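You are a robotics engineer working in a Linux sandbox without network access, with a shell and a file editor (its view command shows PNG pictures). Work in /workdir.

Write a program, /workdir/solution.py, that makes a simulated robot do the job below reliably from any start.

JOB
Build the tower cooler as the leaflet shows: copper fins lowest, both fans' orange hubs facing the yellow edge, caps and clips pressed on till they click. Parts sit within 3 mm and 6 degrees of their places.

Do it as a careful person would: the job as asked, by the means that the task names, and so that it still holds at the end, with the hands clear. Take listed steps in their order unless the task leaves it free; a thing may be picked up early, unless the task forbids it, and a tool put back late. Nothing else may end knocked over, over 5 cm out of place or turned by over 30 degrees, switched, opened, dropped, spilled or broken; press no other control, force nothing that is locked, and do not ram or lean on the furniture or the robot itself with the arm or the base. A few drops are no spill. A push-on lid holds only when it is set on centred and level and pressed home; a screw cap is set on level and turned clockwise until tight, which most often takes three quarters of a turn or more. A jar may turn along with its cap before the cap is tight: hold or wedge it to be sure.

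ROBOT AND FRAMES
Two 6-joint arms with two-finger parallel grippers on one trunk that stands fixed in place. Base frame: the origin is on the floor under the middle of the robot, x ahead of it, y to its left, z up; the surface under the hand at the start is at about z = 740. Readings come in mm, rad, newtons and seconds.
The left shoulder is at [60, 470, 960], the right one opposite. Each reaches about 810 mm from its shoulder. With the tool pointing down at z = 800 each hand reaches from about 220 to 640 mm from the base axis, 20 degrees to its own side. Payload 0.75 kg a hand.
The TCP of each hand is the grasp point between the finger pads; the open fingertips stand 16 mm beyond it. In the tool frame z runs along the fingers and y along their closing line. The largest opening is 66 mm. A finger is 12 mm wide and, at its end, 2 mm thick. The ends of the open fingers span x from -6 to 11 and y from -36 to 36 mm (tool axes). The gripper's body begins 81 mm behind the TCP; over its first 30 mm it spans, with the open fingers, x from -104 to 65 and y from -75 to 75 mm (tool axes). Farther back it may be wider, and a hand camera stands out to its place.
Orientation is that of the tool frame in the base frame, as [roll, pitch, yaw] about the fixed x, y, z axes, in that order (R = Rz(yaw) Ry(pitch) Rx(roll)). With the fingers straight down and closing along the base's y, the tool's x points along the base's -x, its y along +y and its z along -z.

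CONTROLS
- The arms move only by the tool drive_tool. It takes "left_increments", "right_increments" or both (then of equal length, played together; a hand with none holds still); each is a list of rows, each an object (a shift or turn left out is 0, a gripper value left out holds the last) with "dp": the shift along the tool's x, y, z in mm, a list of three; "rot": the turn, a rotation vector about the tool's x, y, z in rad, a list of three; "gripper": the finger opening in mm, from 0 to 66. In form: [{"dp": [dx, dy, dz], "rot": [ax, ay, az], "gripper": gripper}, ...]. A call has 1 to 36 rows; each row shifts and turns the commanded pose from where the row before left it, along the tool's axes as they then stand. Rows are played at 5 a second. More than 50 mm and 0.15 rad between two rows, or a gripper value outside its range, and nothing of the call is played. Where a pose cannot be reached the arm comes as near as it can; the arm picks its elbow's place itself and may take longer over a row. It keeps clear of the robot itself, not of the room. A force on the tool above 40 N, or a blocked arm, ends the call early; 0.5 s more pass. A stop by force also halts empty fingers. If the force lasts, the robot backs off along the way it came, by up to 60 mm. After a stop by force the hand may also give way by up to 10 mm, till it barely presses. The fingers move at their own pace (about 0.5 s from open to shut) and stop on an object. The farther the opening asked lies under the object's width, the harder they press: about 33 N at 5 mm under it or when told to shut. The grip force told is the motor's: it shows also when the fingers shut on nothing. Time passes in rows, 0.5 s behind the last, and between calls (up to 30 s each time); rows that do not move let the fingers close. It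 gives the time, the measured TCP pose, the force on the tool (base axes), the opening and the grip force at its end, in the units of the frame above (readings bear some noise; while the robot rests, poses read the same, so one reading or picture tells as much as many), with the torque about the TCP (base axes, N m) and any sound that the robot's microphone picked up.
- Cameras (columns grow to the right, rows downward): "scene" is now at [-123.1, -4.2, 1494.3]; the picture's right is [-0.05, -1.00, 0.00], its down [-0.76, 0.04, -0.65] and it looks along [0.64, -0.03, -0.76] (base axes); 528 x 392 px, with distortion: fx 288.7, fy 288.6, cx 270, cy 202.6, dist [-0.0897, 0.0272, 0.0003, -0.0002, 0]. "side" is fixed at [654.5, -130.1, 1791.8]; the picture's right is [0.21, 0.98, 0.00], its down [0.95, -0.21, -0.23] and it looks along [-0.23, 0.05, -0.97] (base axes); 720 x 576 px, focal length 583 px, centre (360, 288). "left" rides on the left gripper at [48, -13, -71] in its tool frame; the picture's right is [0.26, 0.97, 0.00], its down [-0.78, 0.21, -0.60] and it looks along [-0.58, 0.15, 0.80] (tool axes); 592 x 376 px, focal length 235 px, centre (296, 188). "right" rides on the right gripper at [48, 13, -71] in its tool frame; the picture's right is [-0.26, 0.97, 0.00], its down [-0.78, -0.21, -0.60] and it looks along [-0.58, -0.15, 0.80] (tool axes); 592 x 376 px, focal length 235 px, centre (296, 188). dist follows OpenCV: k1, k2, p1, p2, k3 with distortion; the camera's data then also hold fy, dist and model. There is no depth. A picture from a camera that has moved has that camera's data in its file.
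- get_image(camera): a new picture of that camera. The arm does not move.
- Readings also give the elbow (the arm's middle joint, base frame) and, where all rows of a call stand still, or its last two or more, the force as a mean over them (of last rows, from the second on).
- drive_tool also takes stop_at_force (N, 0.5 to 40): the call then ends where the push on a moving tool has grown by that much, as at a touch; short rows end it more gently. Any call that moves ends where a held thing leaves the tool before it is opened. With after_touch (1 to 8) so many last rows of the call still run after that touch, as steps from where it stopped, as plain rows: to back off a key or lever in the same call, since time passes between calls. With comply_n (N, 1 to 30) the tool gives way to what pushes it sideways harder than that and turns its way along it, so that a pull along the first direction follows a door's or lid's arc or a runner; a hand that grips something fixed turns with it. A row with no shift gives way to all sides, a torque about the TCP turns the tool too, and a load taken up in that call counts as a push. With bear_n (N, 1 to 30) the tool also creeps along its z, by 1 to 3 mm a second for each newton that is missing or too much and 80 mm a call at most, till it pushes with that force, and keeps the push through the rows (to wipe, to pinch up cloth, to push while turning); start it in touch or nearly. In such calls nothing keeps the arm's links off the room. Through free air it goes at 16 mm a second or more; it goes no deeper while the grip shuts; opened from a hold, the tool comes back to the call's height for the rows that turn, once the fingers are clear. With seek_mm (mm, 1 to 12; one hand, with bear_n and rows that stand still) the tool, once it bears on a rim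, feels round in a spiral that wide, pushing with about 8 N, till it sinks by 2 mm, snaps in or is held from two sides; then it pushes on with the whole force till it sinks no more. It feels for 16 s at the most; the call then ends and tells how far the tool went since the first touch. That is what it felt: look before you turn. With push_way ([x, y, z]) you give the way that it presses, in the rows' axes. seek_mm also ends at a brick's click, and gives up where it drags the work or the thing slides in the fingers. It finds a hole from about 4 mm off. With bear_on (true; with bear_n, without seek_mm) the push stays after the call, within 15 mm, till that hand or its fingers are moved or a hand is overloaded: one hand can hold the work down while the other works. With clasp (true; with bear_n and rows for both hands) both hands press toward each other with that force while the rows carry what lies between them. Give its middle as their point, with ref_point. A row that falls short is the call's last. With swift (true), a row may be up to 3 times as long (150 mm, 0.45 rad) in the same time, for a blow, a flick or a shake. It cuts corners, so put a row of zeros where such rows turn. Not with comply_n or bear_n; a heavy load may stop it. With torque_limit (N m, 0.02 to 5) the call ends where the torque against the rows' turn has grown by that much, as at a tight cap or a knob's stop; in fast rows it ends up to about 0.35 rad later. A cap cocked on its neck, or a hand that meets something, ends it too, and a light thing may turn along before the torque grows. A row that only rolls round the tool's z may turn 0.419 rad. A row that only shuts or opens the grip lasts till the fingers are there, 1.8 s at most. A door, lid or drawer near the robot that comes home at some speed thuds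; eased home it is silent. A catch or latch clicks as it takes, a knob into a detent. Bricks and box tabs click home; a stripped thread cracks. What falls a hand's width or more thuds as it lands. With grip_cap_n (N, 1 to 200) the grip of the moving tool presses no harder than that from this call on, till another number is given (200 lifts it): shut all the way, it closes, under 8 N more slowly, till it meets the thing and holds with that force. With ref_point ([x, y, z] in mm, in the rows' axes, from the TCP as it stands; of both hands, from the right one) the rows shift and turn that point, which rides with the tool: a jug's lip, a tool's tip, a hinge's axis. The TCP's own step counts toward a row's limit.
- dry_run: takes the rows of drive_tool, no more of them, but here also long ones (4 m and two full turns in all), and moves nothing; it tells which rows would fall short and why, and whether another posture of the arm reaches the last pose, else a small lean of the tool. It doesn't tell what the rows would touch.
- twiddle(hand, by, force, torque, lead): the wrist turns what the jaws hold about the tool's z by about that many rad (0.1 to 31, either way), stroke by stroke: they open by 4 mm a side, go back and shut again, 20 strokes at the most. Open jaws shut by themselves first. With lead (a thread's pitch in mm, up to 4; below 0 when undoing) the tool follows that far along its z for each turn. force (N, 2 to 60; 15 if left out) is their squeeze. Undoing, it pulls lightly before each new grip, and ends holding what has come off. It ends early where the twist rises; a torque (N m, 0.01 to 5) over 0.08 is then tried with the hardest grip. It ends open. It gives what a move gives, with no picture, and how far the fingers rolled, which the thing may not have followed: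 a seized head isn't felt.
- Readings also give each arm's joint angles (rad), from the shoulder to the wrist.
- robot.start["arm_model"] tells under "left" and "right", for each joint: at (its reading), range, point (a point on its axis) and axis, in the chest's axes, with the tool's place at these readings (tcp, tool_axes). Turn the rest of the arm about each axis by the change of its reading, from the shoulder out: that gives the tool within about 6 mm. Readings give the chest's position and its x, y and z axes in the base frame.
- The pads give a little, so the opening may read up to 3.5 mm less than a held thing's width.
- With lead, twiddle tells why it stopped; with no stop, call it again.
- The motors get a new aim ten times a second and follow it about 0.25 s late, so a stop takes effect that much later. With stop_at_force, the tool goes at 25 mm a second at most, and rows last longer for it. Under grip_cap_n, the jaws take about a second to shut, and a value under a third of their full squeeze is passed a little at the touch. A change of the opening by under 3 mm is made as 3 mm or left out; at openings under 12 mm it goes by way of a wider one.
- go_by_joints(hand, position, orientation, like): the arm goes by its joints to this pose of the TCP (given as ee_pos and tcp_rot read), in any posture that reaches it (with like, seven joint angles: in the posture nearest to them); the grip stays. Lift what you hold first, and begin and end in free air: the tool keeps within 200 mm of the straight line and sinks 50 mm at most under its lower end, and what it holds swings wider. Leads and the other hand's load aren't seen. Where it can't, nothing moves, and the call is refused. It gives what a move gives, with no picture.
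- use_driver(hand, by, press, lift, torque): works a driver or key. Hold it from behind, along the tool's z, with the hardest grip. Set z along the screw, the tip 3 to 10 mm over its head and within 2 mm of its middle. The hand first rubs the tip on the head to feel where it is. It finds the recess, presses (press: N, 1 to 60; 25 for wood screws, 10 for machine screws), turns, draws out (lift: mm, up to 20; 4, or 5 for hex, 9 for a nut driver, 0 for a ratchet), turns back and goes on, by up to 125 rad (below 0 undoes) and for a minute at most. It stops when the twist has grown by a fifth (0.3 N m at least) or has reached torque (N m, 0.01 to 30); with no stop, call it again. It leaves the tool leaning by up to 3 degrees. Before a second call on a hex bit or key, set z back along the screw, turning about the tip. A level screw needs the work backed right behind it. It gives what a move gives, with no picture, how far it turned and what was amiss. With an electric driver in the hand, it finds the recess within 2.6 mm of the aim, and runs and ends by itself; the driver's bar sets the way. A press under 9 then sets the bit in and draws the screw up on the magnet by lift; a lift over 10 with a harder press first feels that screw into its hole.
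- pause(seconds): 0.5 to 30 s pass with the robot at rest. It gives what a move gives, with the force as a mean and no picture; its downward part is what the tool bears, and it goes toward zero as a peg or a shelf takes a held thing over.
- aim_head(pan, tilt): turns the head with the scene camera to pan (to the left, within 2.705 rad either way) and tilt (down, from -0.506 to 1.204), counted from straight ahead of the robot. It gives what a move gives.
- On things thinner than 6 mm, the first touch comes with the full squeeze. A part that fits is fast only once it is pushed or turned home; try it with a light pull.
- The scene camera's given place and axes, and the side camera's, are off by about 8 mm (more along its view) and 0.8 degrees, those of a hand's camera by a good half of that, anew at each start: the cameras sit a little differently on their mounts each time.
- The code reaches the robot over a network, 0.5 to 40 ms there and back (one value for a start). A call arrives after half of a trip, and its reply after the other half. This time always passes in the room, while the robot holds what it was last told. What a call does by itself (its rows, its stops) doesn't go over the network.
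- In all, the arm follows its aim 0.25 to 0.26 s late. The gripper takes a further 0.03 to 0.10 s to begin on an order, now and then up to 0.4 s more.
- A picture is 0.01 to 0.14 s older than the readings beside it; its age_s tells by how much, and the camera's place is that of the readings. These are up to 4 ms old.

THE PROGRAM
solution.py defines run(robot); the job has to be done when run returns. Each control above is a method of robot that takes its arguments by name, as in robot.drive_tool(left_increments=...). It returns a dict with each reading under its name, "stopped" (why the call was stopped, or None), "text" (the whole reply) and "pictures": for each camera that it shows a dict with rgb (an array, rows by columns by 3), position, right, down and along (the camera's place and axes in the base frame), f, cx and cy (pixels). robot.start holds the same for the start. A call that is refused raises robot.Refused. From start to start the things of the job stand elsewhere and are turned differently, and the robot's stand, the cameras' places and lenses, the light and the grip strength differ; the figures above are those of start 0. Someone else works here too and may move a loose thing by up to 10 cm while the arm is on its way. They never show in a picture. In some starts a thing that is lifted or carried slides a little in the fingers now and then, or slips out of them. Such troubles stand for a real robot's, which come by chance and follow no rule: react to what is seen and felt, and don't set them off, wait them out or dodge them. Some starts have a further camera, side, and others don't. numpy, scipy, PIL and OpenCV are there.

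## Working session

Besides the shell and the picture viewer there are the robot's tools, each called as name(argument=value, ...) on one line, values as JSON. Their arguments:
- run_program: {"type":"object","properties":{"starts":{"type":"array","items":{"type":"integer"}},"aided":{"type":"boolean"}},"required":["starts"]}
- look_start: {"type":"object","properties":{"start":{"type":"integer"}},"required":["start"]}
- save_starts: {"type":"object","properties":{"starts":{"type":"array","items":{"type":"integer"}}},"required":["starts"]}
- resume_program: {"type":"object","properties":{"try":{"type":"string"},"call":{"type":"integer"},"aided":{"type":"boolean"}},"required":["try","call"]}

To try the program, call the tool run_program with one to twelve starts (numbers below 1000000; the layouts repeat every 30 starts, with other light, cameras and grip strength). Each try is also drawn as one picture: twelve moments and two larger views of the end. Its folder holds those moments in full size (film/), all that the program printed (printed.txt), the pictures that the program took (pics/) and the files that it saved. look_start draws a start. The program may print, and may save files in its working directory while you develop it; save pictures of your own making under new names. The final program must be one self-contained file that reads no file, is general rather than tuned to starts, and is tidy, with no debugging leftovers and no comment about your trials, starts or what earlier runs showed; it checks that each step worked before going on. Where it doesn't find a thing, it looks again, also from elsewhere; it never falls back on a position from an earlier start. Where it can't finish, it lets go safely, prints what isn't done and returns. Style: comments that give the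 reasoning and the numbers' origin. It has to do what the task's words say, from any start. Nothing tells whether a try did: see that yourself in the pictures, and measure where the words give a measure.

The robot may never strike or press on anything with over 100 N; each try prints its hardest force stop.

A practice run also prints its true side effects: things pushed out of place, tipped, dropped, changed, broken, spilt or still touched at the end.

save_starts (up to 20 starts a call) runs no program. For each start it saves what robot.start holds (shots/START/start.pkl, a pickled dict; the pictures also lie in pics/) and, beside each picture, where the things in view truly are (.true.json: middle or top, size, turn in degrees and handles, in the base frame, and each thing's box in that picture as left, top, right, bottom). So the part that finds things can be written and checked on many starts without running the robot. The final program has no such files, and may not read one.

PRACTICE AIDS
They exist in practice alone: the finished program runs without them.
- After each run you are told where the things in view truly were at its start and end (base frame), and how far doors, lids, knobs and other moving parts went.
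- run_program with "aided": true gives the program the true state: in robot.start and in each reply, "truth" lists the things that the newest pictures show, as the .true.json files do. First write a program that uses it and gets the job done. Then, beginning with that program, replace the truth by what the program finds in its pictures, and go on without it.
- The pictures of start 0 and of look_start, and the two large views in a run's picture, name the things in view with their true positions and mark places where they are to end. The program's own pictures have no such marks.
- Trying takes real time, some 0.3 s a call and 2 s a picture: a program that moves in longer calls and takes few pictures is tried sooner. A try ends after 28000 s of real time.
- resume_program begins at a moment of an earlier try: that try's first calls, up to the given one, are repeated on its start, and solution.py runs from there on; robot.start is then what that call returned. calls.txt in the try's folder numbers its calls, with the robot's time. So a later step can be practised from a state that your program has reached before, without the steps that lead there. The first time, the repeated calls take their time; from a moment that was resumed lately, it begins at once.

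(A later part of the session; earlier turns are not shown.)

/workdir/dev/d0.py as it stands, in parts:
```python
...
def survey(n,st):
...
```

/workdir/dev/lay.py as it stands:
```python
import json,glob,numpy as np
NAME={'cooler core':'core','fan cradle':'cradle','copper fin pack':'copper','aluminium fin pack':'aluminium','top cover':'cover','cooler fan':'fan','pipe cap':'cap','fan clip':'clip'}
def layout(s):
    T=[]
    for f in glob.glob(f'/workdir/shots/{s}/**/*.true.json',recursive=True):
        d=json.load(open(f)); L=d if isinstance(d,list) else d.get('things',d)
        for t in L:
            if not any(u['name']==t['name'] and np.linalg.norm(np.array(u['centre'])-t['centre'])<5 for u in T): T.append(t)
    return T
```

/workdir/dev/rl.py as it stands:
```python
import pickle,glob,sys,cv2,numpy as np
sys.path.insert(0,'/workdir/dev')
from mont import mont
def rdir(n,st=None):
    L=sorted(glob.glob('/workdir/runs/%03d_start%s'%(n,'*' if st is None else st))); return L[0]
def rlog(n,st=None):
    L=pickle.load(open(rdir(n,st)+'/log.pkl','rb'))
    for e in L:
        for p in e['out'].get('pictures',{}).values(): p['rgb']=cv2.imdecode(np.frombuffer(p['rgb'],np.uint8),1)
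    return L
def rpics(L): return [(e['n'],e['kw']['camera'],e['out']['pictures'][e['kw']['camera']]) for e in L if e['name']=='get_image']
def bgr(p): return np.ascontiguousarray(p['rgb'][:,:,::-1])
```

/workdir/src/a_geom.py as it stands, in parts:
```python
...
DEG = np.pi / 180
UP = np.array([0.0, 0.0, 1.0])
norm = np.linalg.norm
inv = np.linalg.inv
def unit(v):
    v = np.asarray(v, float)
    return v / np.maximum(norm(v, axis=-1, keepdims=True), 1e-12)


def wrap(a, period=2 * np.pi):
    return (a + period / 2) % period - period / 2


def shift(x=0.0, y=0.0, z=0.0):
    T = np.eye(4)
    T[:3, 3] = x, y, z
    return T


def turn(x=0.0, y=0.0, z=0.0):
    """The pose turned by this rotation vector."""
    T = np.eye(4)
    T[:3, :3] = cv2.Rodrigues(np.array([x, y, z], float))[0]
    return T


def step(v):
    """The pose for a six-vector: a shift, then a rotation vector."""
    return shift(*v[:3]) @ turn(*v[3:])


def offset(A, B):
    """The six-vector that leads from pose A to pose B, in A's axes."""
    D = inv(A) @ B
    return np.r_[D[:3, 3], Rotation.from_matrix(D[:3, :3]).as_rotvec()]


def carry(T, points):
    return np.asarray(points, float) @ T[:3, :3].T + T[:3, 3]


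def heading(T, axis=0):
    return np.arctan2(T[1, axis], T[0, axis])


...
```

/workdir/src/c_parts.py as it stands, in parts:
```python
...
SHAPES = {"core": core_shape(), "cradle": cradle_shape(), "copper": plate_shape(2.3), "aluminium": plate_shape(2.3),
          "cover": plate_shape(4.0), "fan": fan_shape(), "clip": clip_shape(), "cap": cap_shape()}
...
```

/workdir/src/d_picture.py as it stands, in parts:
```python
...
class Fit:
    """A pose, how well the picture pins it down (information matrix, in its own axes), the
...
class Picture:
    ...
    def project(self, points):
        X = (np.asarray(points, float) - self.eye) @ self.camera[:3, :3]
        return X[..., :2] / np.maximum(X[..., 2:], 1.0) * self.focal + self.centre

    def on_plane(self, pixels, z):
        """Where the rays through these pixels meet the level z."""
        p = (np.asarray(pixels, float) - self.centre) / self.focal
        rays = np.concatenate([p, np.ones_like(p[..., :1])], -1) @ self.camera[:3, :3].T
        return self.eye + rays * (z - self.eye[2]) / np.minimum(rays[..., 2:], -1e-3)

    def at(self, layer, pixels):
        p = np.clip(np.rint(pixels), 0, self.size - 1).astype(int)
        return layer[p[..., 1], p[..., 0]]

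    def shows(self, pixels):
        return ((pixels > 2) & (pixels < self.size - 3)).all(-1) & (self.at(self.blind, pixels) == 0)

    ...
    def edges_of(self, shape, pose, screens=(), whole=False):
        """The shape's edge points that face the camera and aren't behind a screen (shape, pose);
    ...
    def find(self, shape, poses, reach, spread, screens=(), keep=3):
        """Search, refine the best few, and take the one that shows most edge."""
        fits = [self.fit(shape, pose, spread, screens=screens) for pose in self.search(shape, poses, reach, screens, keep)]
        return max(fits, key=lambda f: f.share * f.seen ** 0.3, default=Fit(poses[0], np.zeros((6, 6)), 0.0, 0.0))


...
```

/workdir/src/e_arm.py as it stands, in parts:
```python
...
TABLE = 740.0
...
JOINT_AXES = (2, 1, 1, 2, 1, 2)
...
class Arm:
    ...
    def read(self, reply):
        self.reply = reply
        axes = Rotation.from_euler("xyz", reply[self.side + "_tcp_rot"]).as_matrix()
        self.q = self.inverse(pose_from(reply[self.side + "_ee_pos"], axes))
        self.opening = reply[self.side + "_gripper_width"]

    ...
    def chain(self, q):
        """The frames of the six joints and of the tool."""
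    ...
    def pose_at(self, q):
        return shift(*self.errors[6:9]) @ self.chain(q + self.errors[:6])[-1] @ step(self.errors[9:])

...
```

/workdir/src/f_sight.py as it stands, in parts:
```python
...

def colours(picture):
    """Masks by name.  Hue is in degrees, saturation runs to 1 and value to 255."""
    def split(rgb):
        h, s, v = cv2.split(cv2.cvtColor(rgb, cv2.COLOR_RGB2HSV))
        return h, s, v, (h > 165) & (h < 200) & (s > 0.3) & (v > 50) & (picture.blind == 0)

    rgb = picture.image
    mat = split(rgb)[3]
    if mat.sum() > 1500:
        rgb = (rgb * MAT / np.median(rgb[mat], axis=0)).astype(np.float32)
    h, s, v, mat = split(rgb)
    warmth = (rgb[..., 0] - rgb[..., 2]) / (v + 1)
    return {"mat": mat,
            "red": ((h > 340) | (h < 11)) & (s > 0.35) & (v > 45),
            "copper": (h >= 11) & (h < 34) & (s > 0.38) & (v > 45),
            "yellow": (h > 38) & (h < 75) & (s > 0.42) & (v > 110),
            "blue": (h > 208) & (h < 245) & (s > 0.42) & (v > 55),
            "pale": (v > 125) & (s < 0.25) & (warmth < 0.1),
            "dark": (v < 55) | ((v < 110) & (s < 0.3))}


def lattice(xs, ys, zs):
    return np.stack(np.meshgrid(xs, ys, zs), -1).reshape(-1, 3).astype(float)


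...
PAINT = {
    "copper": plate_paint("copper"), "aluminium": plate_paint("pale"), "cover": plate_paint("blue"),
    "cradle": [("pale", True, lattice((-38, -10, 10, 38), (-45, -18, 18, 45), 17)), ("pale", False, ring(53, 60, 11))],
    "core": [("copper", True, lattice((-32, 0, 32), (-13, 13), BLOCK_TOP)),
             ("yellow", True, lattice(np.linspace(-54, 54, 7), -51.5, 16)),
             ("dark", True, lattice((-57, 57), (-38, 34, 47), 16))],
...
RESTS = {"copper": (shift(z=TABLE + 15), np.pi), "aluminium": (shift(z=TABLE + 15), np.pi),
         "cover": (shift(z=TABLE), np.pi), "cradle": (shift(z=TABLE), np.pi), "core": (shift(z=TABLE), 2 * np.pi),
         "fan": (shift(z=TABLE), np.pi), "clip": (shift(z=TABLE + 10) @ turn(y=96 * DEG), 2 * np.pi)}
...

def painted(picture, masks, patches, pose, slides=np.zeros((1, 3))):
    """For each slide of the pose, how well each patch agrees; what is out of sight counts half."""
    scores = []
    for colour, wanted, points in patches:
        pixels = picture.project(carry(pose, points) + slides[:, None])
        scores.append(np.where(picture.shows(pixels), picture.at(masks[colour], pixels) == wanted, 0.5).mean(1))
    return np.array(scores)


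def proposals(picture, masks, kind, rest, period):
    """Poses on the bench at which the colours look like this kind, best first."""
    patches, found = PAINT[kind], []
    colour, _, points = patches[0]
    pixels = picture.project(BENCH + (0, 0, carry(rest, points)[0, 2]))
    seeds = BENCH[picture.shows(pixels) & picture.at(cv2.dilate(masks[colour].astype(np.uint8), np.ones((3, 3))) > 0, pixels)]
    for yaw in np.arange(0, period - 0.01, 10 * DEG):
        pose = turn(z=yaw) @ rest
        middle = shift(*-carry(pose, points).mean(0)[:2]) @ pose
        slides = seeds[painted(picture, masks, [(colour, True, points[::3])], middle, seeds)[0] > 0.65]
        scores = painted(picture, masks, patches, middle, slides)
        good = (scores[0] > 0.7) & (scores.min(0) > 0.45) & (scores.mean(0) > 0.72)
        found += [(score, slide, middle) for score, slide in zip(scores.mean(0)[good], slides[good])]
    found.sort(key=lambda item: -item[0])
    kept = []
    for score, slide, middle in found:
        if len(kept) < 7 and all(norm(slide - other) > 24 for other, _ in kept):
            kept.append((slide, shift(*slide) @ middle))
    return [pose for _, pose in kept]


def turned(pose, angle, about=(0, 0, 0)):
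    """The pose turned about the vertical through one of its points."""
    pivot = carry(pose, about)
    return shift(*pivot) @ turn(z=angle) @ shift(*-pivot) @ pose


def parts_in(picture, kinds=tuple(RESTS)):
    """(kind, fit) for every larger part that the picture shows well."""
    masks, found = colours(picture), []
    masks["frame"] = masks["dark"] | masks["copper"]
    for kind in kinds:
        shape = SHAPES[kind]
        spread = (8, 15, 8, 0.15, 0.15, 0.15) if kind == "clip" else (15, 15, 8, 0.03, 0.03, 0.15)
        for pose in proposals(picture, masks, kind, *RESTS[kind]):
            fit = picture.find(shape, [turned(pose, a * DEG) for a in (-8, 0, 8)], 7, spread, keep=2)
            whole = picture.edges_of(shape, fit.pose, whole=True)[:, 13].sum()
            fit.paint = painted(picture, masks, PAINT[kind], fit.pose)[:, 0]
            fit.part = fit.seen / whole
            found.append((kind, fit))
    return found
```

View /workdir/v/d3.png

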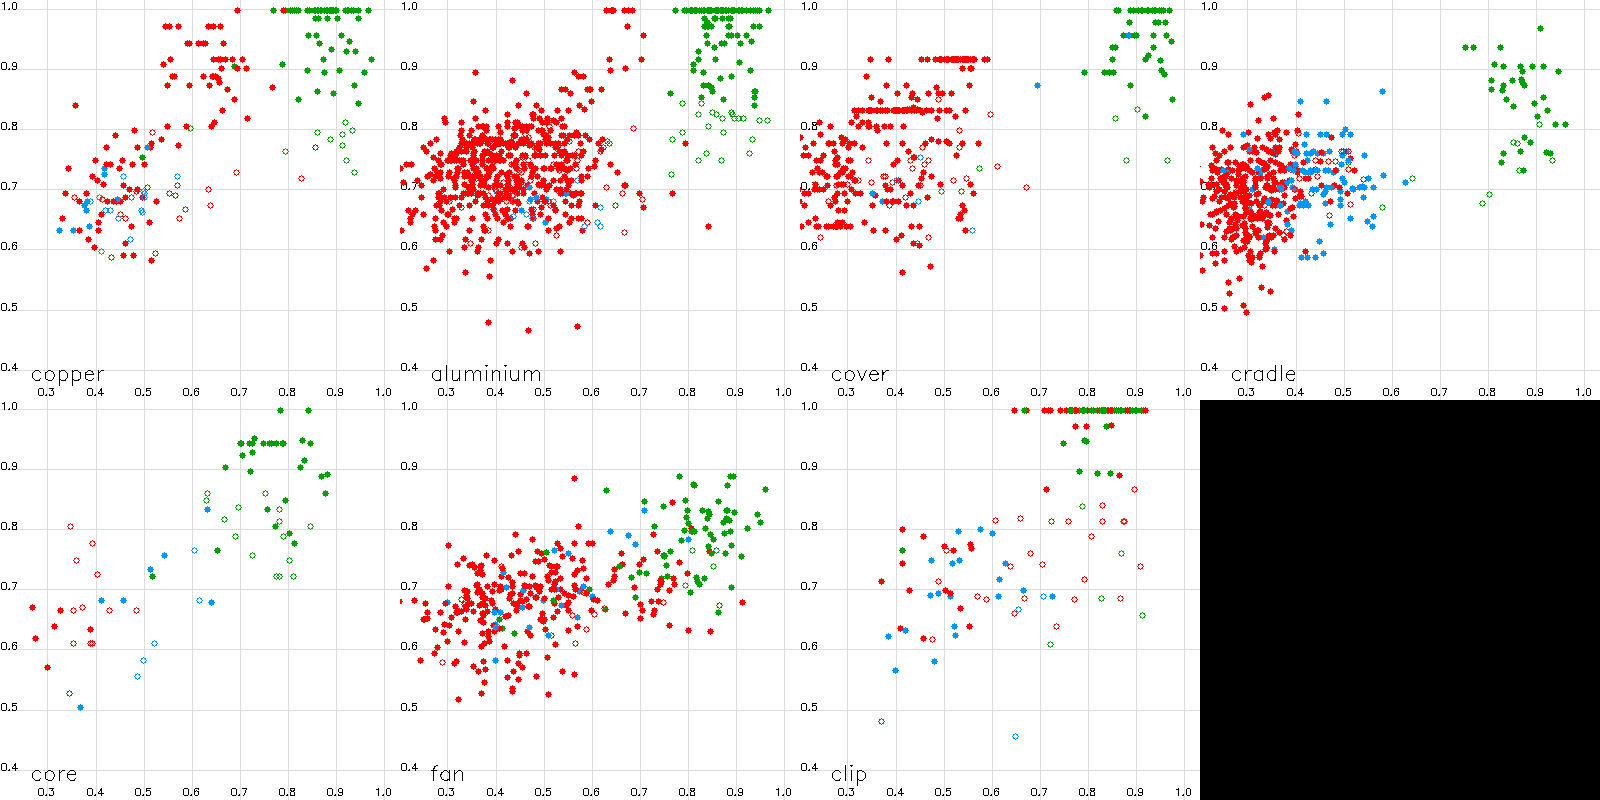

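```bash
cd /workdir && python - <<'EOF'
s=open('src/f_sight.py').read()
a=s.index('def parts_in')
s=s[:a]+'''def parts_in(picture):
    """(kind, fit) for every part but the caps that the picture shows well."""
    found = []
    for kind, (least_share, least_paint) in PROOF.items():
        shape = SHAPES[kind]
        spread = (8, 15, 8, 0.15, 0.15, 0.15) if kind == "clip" else (15, 15, 8, 0.03, 0.03, 0.15)
        for pose in proposals(picture, kind, *RESTS[kind], least_paint - 0.04):
            fit = picture.find(shape, [turned(pose, a * DEG) for a in (-8, 0, 8)], 7, spread, keep=2)
            in_view = fit.seen / picture.edges_of(shape, fit.pose, whole=True)[:, 13].sum()
            if fit.share > least_share and in_view > 0.55 and painted(picture, PAINT[kind], fit.pose).mean() > least_paint:
                found.append((kind, fit))
    found.sort(key=lambda item: -item[1].share)
    return [(kind, fit) for i, (kind, fit) in enumerate(found)
            if not any(kind == k and norm(f.pose[:3, 3] - fit.pose[:3, 3]) < 22 for k, f in found[:i])]


def caps_in(picture):
    """Fits for the pale blobs of a cap's size.  Each pins down only the line of sight."""
    pale = colours(picture)["pale"].astype(np.uint8)
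    count, labels, stats, middles = cv2.connectedComponentsWithStats(pale)
    thickness = cv2.distanceTransform(pale, cv2.DIST_L2, 5)
    found = []
    for i in np.flatnonzero(stats[1:, cv2.CC_STAT_AREA] > 10) + 1:
        x, y, w, h, area = stats[i]
        place = picture.on_plane(middles[i], TABLE + 10)
        sight = place - picture.eye
        scale = sight @ picture.camera[:3, 2] / picture.focal                 # mm per pixel
        size = area * scale ** 2 * (unit(sight) @ picture.camera[:3, 2])      # a cap shows 113 to 180 square mm
        radius = thickness[y:y + h, x:x + w][labels[y:y + h, x:x + w] == i].max() * scale
        if (65 < size < 300 and radius > 3.8 and area > 0.5 * w * h and picture.shows(np.array([[x, y], [x + w, y + h]])).all()
                and (place[:2] > BENCH[0, :2]).all() and (place[:2] < BENCH[-1, :2]).all()):
            info = np.zeros((6, 6))
            info[:3, :3] = (np.eye(3) - np.outer(unit(sight), unit(sight))) / (1.0 + scale) ** 2
            found.append(("cap", Fit(shift(*place - 6 * UP), info, 0.8, 1.0)))
    return found


def hub_vote(picture, pose):
    """Positive if this fan's orange hub is on its -y face, negative if on the other; 0 if the
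    picture cannot tell."""
    eye = carry(inv(pose), picture.eye) - (0, 0, 40)
    side = np.sign(eye[1])
    facing = (abs(eye[1]) - 12.5) / norm(eye)
    pixels = picture.project(carry(pose, lattice((-5, 0, 5), 12 * side, (35, 40, 45))))
    if facing < 0.15 or not picture.shows(pixels).all():
        return 0.0
    orange = picture.at(colours(picture)["copper"], pixels).mean()
    return -side * facing * (2 * orange - 0.5)
'''
s=s.replace('''def colours(picture):
    """Masks''','''@functools.lru_cache(1)
def colours(picture):
    """Masks''')
s=s.replace('''    return {"mat": mat,
''','''    copper = (h >= 11) & (h < 34) & (s > 0.38) & (v > 45)
    dark = (v < 55) | ((v < 110) & (s < 0.3))
    return {"mat": mat, "copper": copper, "dark": dark, "frame": dark | copper,
''').replace('''            "copper": (h >= 11) & (h < 34) & (s > 0.38) & (v > 45),
''','').replace(''' & (warmth < 0.1),
            "dark": (v < 55) | ((v < 110) & (s < 0.3))}''',' & (warmth < 0.1)}')
s=s.replace('def painted(picture, masks, patches','def painted(picture, patches').replace('picture.at(masks[colour], pixels) == wanted','picture.at(colours(picture)[colour], pixels) == wanted')
s=s.replace('def proposals(picture, masks, kind, rest, period):','def proposals(picture, kind, rest, period, least):').replace('painted(picture, masks, ','painted(picture, ')
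s=s.replace('cv2.dilate(masks[colour].astype(np.uint8), np.ones((3, 3))) > 0','cv2.dilate(colours(picture)[colour].astype(np.uint8), np.ones((3, 3))) > 0')
s=s.replace('(scores.mean(0) > 0.72)','(scores.mean(0) > least)')
s=s.replace('BENCH = ','''# The least share of edges and agreement of colours at which a sighting is believed.
PROOF = {"core": (0.66, 0.7), "cradle": (0.73, 0.72), "copper": (0.76, 0.8), "aluminium": (0.75, 0.82),
         "cover": (0.75, 0.8), "fan": (0.65, 0.7), "clip": (0.64, 0.82)}
BENCH = ''')
open('src/f_sight.py','w').write(s)
EOF
cat > src/g_world.py <<'EOF'
# ======================================================================================
# The bench: where the parts lie.  The same sightings teach the arms' errors, because a part
# that lies still has to appear in one place, level, from every posture of both arms.
# ======================================================================================
COUNTS = {"core": 1, "cradle": 1, "cover": 1, "copper": 2, "aluminium": 4, "fan": 2, "clip": 2, "cap": 4}
ERROR_SPREAD = np.array([0.012, 0.012, 0.012, 0.035, 0.03, 0.07, 6, 3, 4, 1, 1, 1, 0.005, 0.005, 0.005])
READING_SPREAD = np.array([0.4, 0.4, 0.4, 0.004, 0.004, 0.004])     # what these errors leave unexplained
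HALF_TURN = turn(z=np.pi)


class Sighting:
    def __init__(self, picture, kind, fit):
        self.arm, self.q, self.kind, self.share = picture.arm, picture.q, kind, fit.share
        self.seen = inv(picture.camera) @ fit.pose
        self.hub = hub_vote(picture, fit.pose) if kind == "fan" else 0.0
        # Blur makes a part look a little larger or smaller, so its distance is less sure than the fit says.
        along = np.r_[carry(inv(fit.pose), picture.eye), 0, 0, 0] * 0.012
        self.variance = inv(fit.info + np.diag([1e-4] * 3 + [1.0] * 3)) + np.outer(along, along)

    @property
    def pose(self):
        return self.arm.pose_at(self.q) @ self.arm.mount @ self.seen

    def turn_like(self, pose):
        """All but the core look the same after half a turn, and a cap after any."""
        if self.kind == "cap":
            self.seen = self.seen @ turn(z=heading(pose) - heading(self.pose))
        elif self.kind != "core" and self.pose[:3, 0] @ pose[:3, 0] < 0:
            flip = np.array([-1, -1, 1, -1, -1, 1])
            self.seen, self.hub, self.variance = self.seen @ HALF_TURN, -self.hub, self.variance * np.outer(flip, flip)

    def linearise(self, pose):
        """The miss against this pose, and its change with each of the arm's errors."""
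        frames = [shift(*self.arm.errors[6:9]) @ T for T in self.arm.chain(self.q + self.arm.errors[:6])]
        here = frames[-1] @ step(self.arm.errors[9:]) @ self.arm.mount @ self.seen
        axes = np.array([T[:3, k] for T, k in zip(frames, JOINT_AXES)] + list(frames[-1][:3, :3].T))
        pivots = np.array([T[:3, 3] for T in frames[:6] + frames[-1:] * 3])
        turns = np.c_[np.cross(axes, here[:3, 3] - pivots), axes]
        shifts = np.c_[np.vstack([np.eye(3), axes[6:]]), np.zeros((6, 3))]
        twists = np.vstack([turns[:6], shifts, turns[6:]])
        return offset(pose, here), (twists.reshape(-1, 3) @ pose[:3, :3]).reshape(-1, 6).T


class Stay:
    """A part's time in one place, with the sightings of it there."""

    def __init__(self, kind, pose, sightings=()):
        self.kind, self.pose, self.sightings = kind, pose, list(sightings)
        self.height = {"cap": TABLE + 3}.get(kind) or RESTS[kind][0][2, 3]

    @property
    def evidence(self):
        return sum(s.share - 0.55 for s in self.sightings)

    def rest_error(self):
        """How far the pose is from lying as its kind lies, in deviations, and the derivative."""
        loose = self.kind in ("clip", "cap")
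        J = np.zeros((3, 6))
        J[0, :3] = self.pose[2, :3] / (5.0 if loose else 1.0)
        miss = [(self.pose[2, 3] - self.height) / (5.0 if loose else 1.0), 0, 0]
        if self.kind != "clip":
            J[1, 3] = J[2, 4] = 1 / 0.003
            miss[1:] = self.pose[2, 1] / 0.003, -self.pose[2, 0] / 0.003
        return np.array(miss), J


def adjust(arms, stays, rounds=4):
    """Least squares over both arms' errors and all the stays' poses; outliers fade out."""
    size = 15 * len(arms) + 6 * len(stays)
    for _ in range(rounds):
        H, g = np.zeros((size, size)), np.zeros(size)
        for k, arm in enumerate(arms):
            own = np.arange(15 * k, 15 * k + 15)
            H[own, own] += ERROR_SPREAD ** -2
            g[own] += arm.errors / ERROR_SPREAD ** 2
        for k, stay in enumerate(stays):
            own = 15 * len(arms) + np.arange(6 * k, 6 * k + 6)
            miss, J = stay.rest_error()
            H[np.ix_(own, own)] += J.T @ J + 1e-6 * np.eye(6)
            g[own] += J.T @ miss
            for s in stay.sightings:
                s.turn_like(stay.pose)
                miss, J = s.linearise(stay.pose)
                W = inv(s.variance + J[:, 9:] * READING_SPREAD ** 2 @ J[:, 9:].T)
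                W /= 1 + miss @ W @ miss / 10
                J = np.c_[J, -np.eye(6)]
                both = np.r_[15 * arms.index(s.arm) + np.arange(15), own]
                H[np.ix_(both, both)] += J.T @ W @ J
                g[both] += J.T @ W @ miss
        change = -np.linalg.solve(H, g)
        for k, arm in enumerate(arms):
            arm.errors = arm.errors + change[15 * k:15 * k + 15]
        for stay, d in zip(stays, change[15 * len(arms):].reshape(-1, 6)):
            stay.pose = stay.pose @ step(d)


def grouped(sightings, gate):
    """Sightings of one kind that agree within gate(kind) become one stay."""
    stays = []
    for s in sorted(sightings, key=lambda s: -s.share):
        pose = s.pose
        if s.kind != "clip":        # along the line of sight to the height at which it should be
            eye, height = (s.arm.pose_at(s.q) @ s.arm.mount)[:3, 3], Stay(s.kind, pose).height
            pose = shift(*eye + (pose[:3, 3] - eye) * (height - eye[2]) / (pose[2, 3] - eye[2])) @ turn(z=heading(pose))
        period = 2 * np.pi if s.kind in ("core", "clip") else np.pi
        near = [(norm(stay.pose[:2, 3] - pose[:2, 3]), k) for k, stay in enumerate(stays) if stay.kind == s.kind
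                and (s.kind == "cap" or abs(wrap(heading(stay.pose, 1) - heading(pose, 1), period)) < 0.35)]
        if near and min(near)[0] < gate(s.kind):
            stays[min(near)[1]].sightings.append(s)
        else:
            stays.append(Stay(s.kind, pose, [s]))
    return stays


def reconciled(arms, sightings):
    """Before the arms are known, only the parts that exist once can be matched between pictures."""
    sure = [s for s in sightings if s.kind not in ("fan", "cap", "clip")]
    adjust(arms, grouped(sure, lambda kind: 90 if COUNTS[kind] == 1 else 0), 6)
    adjust(arms, grouped(sure, lambda kind: 25))
    stays = grouped(sightings, lambda kind: 11 if kind == "cap" else 15)
    adjust(arms, stays)
    return stays
EOF
cat > dev/d4.py <<'EOF'
exec(open('/workdir/dev/d0.py').read())
for st in [int(x) for x in sys.argv[1:]] or (0,5,12,18,19,26,27,28):
    arms,pics=survey(13,st); t=time.time()
    S=[Sighting(p,k,f) for p in pics for k,f in parts_in(p)+caps_in(p)]; t1=time.time()
    A=list(arms.values()); stays=reconciled(A,S); print('==',st,len(S),'%.1f %.1f'%(t1-t,time.time()-t1))
    for a in A: print(a.errors[:6]*1e3,a.errors[6:12])
    T=layout(st)+list(pics[-1].truth)
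    for k in COUNTS:
        o=[]
        for y in sorted([y for y in stays if y.kind==k],key=lambda y:-y.evidence)[:COUNTS[k]+3]:
            c=carry(y.pose,(0,0,12 if k=='clip' else 0)); x=min([x for x in T if NAME.get(x['name'])==k],key=lambda x:norm(np.array(x['centre'][:2])-c[:2])); d=c[:2]-x['centre'][:2]
            o.append('%d/%.1f:'%(len(y.sightings),y.evidence)+('(%.0f,%.0f,%.0f)'%(*d,y.pose[2,3]-x['foot_top_z'][0]) if norm(d)<20 else 'X[%.0f,%.0f,%.0f]'%tuple(c))+(' hub %.1f %.0f'%(sum(s.hub for s in y.sightings),wrap(heading(y.pose)-x['yaw']*DEG)/DEG) if k=='fan' and norm(d)<20 else ''))
        print(' ',k[:4],' '.join(o))
EOF
python dev/d4.py
```

```text
== 0 83 8.6 0.3
[  1.17   5.22  -6.9   -7.91 -27.02 104.77] [-0.85 -1.87  0.25  0.01 -0.27 -0.01]
[ -3.83  -0.34  -1.93   3.35 -20.26  18.36] [ 0.85  1.87 -1.13 -1.09 -0.78 -0.05]
  core 5/1.3:(6,1,-1)
  crad 5/1.8:(5,1,-0)
  cove 6/1.9:(5,1,-0)
  copp 5/1.8:(5,-0,0) 5/1.7:(4,-1,0)
  alum 5/1.8:(5,-0,0) 5/1.7:(4,-1,-0) 3/1.0:(4,-1,0) 3/1.0:(5,-0,0)
  fan 3/1.0:(6,1,-0) hub -2.8 -179 3/0.9:(5,1,-0) hub -0.6 180 1/0.2:X[383,209,740] 1/0.2:X[435,-99,740]
  clip 7/1.6:X[626,-109,749] 4/1.2:(7,1,8)
  cap 6/1.5:(5,1,4) 5/1.2:(5,1,3) 5/1.2:(6,-1,1) 4/1.0:(5,1,4) 1/0.2:X[411,-20,743] 1/0.2:X[776,88,743]
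== 5 83 10.4 0.3
[-11.86   3.34  -4.56  27.78 -15.43 -20.35] [-1.21 -1.12 -0.89 -1.07  0.56 -0.2 ]
[  6.08   8.2   -2.95 -37.03  18.17  -3.34] [ 1.21  1.12  0.93 -0.16  0.04 -0.02]
  core 6/1.5:(0,-1,0)
  crad 4/1.2:(-0,-1,-0)
  cove 2/0.5:(-1,-0,0)
  copp 3/0.9:(-0,-2,0) 3/0.9:(0,-2,-0)
  alum 3/1.0:(1,-1,0) 3/0.8:(1,-2,0) 3/0.8:(1,-3,0) 3/0.8:(-0,-1,0)
  fan 5/1.5:(-1,-2,-1) hub 1.3 0 2/0.5:X[446,197,740] 1/0.3:X[381,142,740] 1/0.3:(-1,-2,-0) hub -0.6 179 1/0.2:X[500,198,740]
  clip 5/1.2:X[628,-303,746] 4/0.9:(-1,-0,12)
  cap 8/2.0:(-0,-3,3) 7/1.8:(-0,-1,3) 6/1.5:(-0,-2,3) 5/1.2:(-0,-1,2) 2/0.5:X[386,33,746] 2/0.5:X[375,29,745] 1/0.2:X[509,-502,743]
== 12 78 8.9 0.3
[  0.9   -3.09   3.74 -14.17   6.47  26.17] [ 0.02  0.91 -2.29  0.17  0.22  0.14]
[-1.22 -3.28  4.84  0.45 19.8  14.55] [-0.02 -0.91 -0.56 -0.64 -0.18  0.17]
  core 4/0.9:(-4,-1,0)
  crad 4/1.4:(-5,-1,-0)
  cove 7/2.8:(-5,-1,-0)
  copp 4/1.5:(-4,-1,0) 3/0.9:(-4,-1,0)
  alum 4/1.3:(-3,-1,0) 3/1.1:(-4,-1,0) 3/0.9:(-4,-1,0) 2/0.7:(-5,-1,0)
  fan 4/1.3:(-6,-2,0) hub -2.1 -180 3/0.7:(-4,-2,-0) hub -2.2 180 1/0.2:X[420,-351,740] 1/0.2:X[413,290,740] 1/0.2:X[440,-338,740]
  clip 6/1.8:(-4,-3,8) 5/1.5:X[374,17,747]
  cap 6/1.5:(-5,-2,4) 5/1.2:(-4,-2,5) 3/0.8:(-5,-1,4) 3/0.8:(-4,-2,3) 2/0.5:X[509,-29,744] 2/0.5:X[501,78,744] 1/0.2:X[603,-481,743]
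== 18 89 9.2 0.3
[ -1.24   6.79  -3.53  48.25  13.24 -29.88] [-2.95 -1.44 -0.18 -0.18 -0.47 -0.17]
[-8.15  0.83  2.29 50.4   8.12 67.13] [ 2.95  1.44  0.91 -0.75  0.28 -0.02]
  core 3/0.7:(-3,7,-1)
  crad 4/1.4:(-2,6,0)
  cove 5/1.9:(1,9,0)
  copp 5/1.7:(-5,6,-0) 5/1.5:(-6,7,0) 1/0.2:X[377,12,755]
  alum 5/1.6:(-5,7,0) 4/1.3:(-5,5,0) 4/1.2:(-7,5,0) 4/1.2:(-7,5,0)
  fan 5/1.3:(-0,9,-0) hub -1.8 -180 4/1.1:(-2,7,-0) hub -1.7 -179 1/0.2:X[420,172,740] 1/0.2:X[420,-344,740] 1/0.1:X[388,-575,740]
  clip 6/1.7:(1,6,11) 4/1.2:X[311,-327,746]
  cap 7/1.8:(-2,8,3) 6/1.5:(-1,8,4) 6/1.5:(1,10,-0) 3/0.8:(-3,8,2) 1/0.2:X[329,7,743] 1/0.2:X[431,13,743] 1/0.2:X[726,70,743]
== 19 86 8.6 0.3
[ 13.28  -0.19  -2.85 -55.64   5.2   34.53] [ 1.18  0.61 -0.11 -0.09  0.35 -0.04]
[-7.59 -2.3   1.76 15.91  5.27 14.89] [-1.18 -0.61 -0.73 -0.42 -0.21  0.05]
  core 4/1.0:(-3,-2,0)
  crad 4/1.0:(-2,-1,-0)
  cove 5/1.7:(-4,-2,-0)
  copp 5/1.7:(-1,-3,0) 5/1.7:(-1,-3,0) 1/0.2:X[356,-78,755]
  alum 5/1.6:(-1,-2,0) 5/1.6:(-2,-2,0) 4/1.3:(-2,-3,0) 4/1.1:(-2,-3,0)
  fan 6/1.6:(-2,-2,-1) hub -3.1 180 5/1.3:(-2,-2,-1) hub -1.1 180 1/0.2:X[401,198,740]
  clip 4/1.0:(-4,-1,7) 3/0.6:X[284,-473,746]
  cap 7/1.8:(-3,-2,3) 6/1.5:(-3,-2,3) 4/1.0:(-3,-3,0) 4/1.0:(-4,-2,3) 1/0.2:X[400,-47,743] 1/0.2:X[719,65,743] 1/0.2:X[713,-116,743]
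== 26 91 8.9 0.3
[  2.7    0.89   0.88 -16.45  10.31 -25.14] [ 5.19 -2.   -0.14  0.01 -0.08  0.14]
[ 18.59  10.84 -15.62 -63.6  -37.02  17.76] [-5.19  2.    4.03  0.48  1.11 -0.82]
  core 5/0.9:(1,-4,-0)
  crad 8/2.7:(2,-4,-0)
  cove 5/1.8:(2,-1,-1)
  copp 5/1.6:(2,-4,0) 4/1.3:(2,-4,0)
  alum 5/1.5:(1,-4,0) 4/1.3:(2,-4,0) 4/1.3:(3,-4,0) 3/1.0:(2,-4,0)
  fan 4/1.3:(4,-2,-0) hub -1.6 180 3/0.8:(2,-2,-0) hub -2.0 180 1/0.2:X[401,366,740] 1/0.1:X[401,321,740] 1/0.1:X[400,198,740]
  clip 4/1.1:(4,-3,8) 3/0.9:X[291,-294,748]
  cap 9/2.2:(1,-3,4) 5/1.2:(1,-3,5) 5/1.2:(1,-3,4) 4/1.0:(4,-2,5) 2/0.5:X[463,-91,747] 2/0.5:X[463,10,743] 1/0.2:X[743,85,743]
== 27 88 7.5 0.3
[ 12.93  -3.73  -1.77 -55.44  -6.     0.2 ] [ 0.04  1.17 -2.16  0.92 -0.08  0.08]
[-12.43  -1.44  -3.03  29.95   8.46  -7.11] [-0.04 -1.17 -1.12 -0.12  0.23  0.28]
  core 3/0.6:(0,-2,-0)
  crad 4/1.2:(0,-1,0)
  cove 8/3.0:(1,-1,-0)
  copp 5/1.6:(2,-1,0) 4/1.4:(1,-1,0)
  alum 5/1.6:(1,-1,0) 4/1.3:(2,-1,0) 2/0.7:(2,-1,0) 2/0.6:(2,-2,0)
  fan 6/1.6:(1,-2,-0) hub -2.5 180 4/1.1:(-0,-2,-0) hub -0.4 -180 1/0.2:X[419,-355,740] 1/0.2:X[356,165,740] 1/0.1:X[390,254,740]
  clip 5/1.5:(1,-3,7) 5/1.4:X[344,-103,746]
  cap 7/1.8:(-0,-2,4) 7/1.8:(-0,-2,4) 6/1.5:(-0,-1,5) 3/0.8:(1,-0,2) 1/0.2:X[498,25,743] 1/0.2:X[759,-35,743] 1/0.2:X[749,-5,743]
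== 28 96 10.3 0.3
[  8.28   3.47  -3.33 -21.86  32.02  35.93] [ 2.51 -0.38 -0.53 -0.12  0.02 -0.06]
[  3.37   5.23  -4.81 -12.41   5.36 -25.77] [-2.51  0.38 -0.31  1.11 -0.19 -0.1 ]
  core 5/0.9:(-3,-2,-0)
  crad 5/1.4:(-2,-1,-0)
  cove 7/2.5:(-3,-1,-0)
  copp 4/1.3:(-3,-1,0) 3/1.0:(-3,-1,0)
  alum 5/1.6:(-3,-2,0) 4/1.3:(-3,-1,0) 4/1.3:(-3,-2,0) 3/0.9:(-2,-2,0)
  fan 6/1.5:(-3,-1,-0) hub 0.5 -0 4/1.0:(-2,-0,-0) hub 0.3 -0
  clip 9/2.3:(-2,-1,8) 7/1.4:X[597,-338,746]
  cap 7/1.8:(-3,-1,2) 6/1.5:(-3,-1,5) 5/1.2:(-2,-1,2) 4/1.0:(-3,-1,4) 1/0.2:X[530,-529,743] 1/0.2:X[660,74,743] 1/0.2:X[655,3,743]
```

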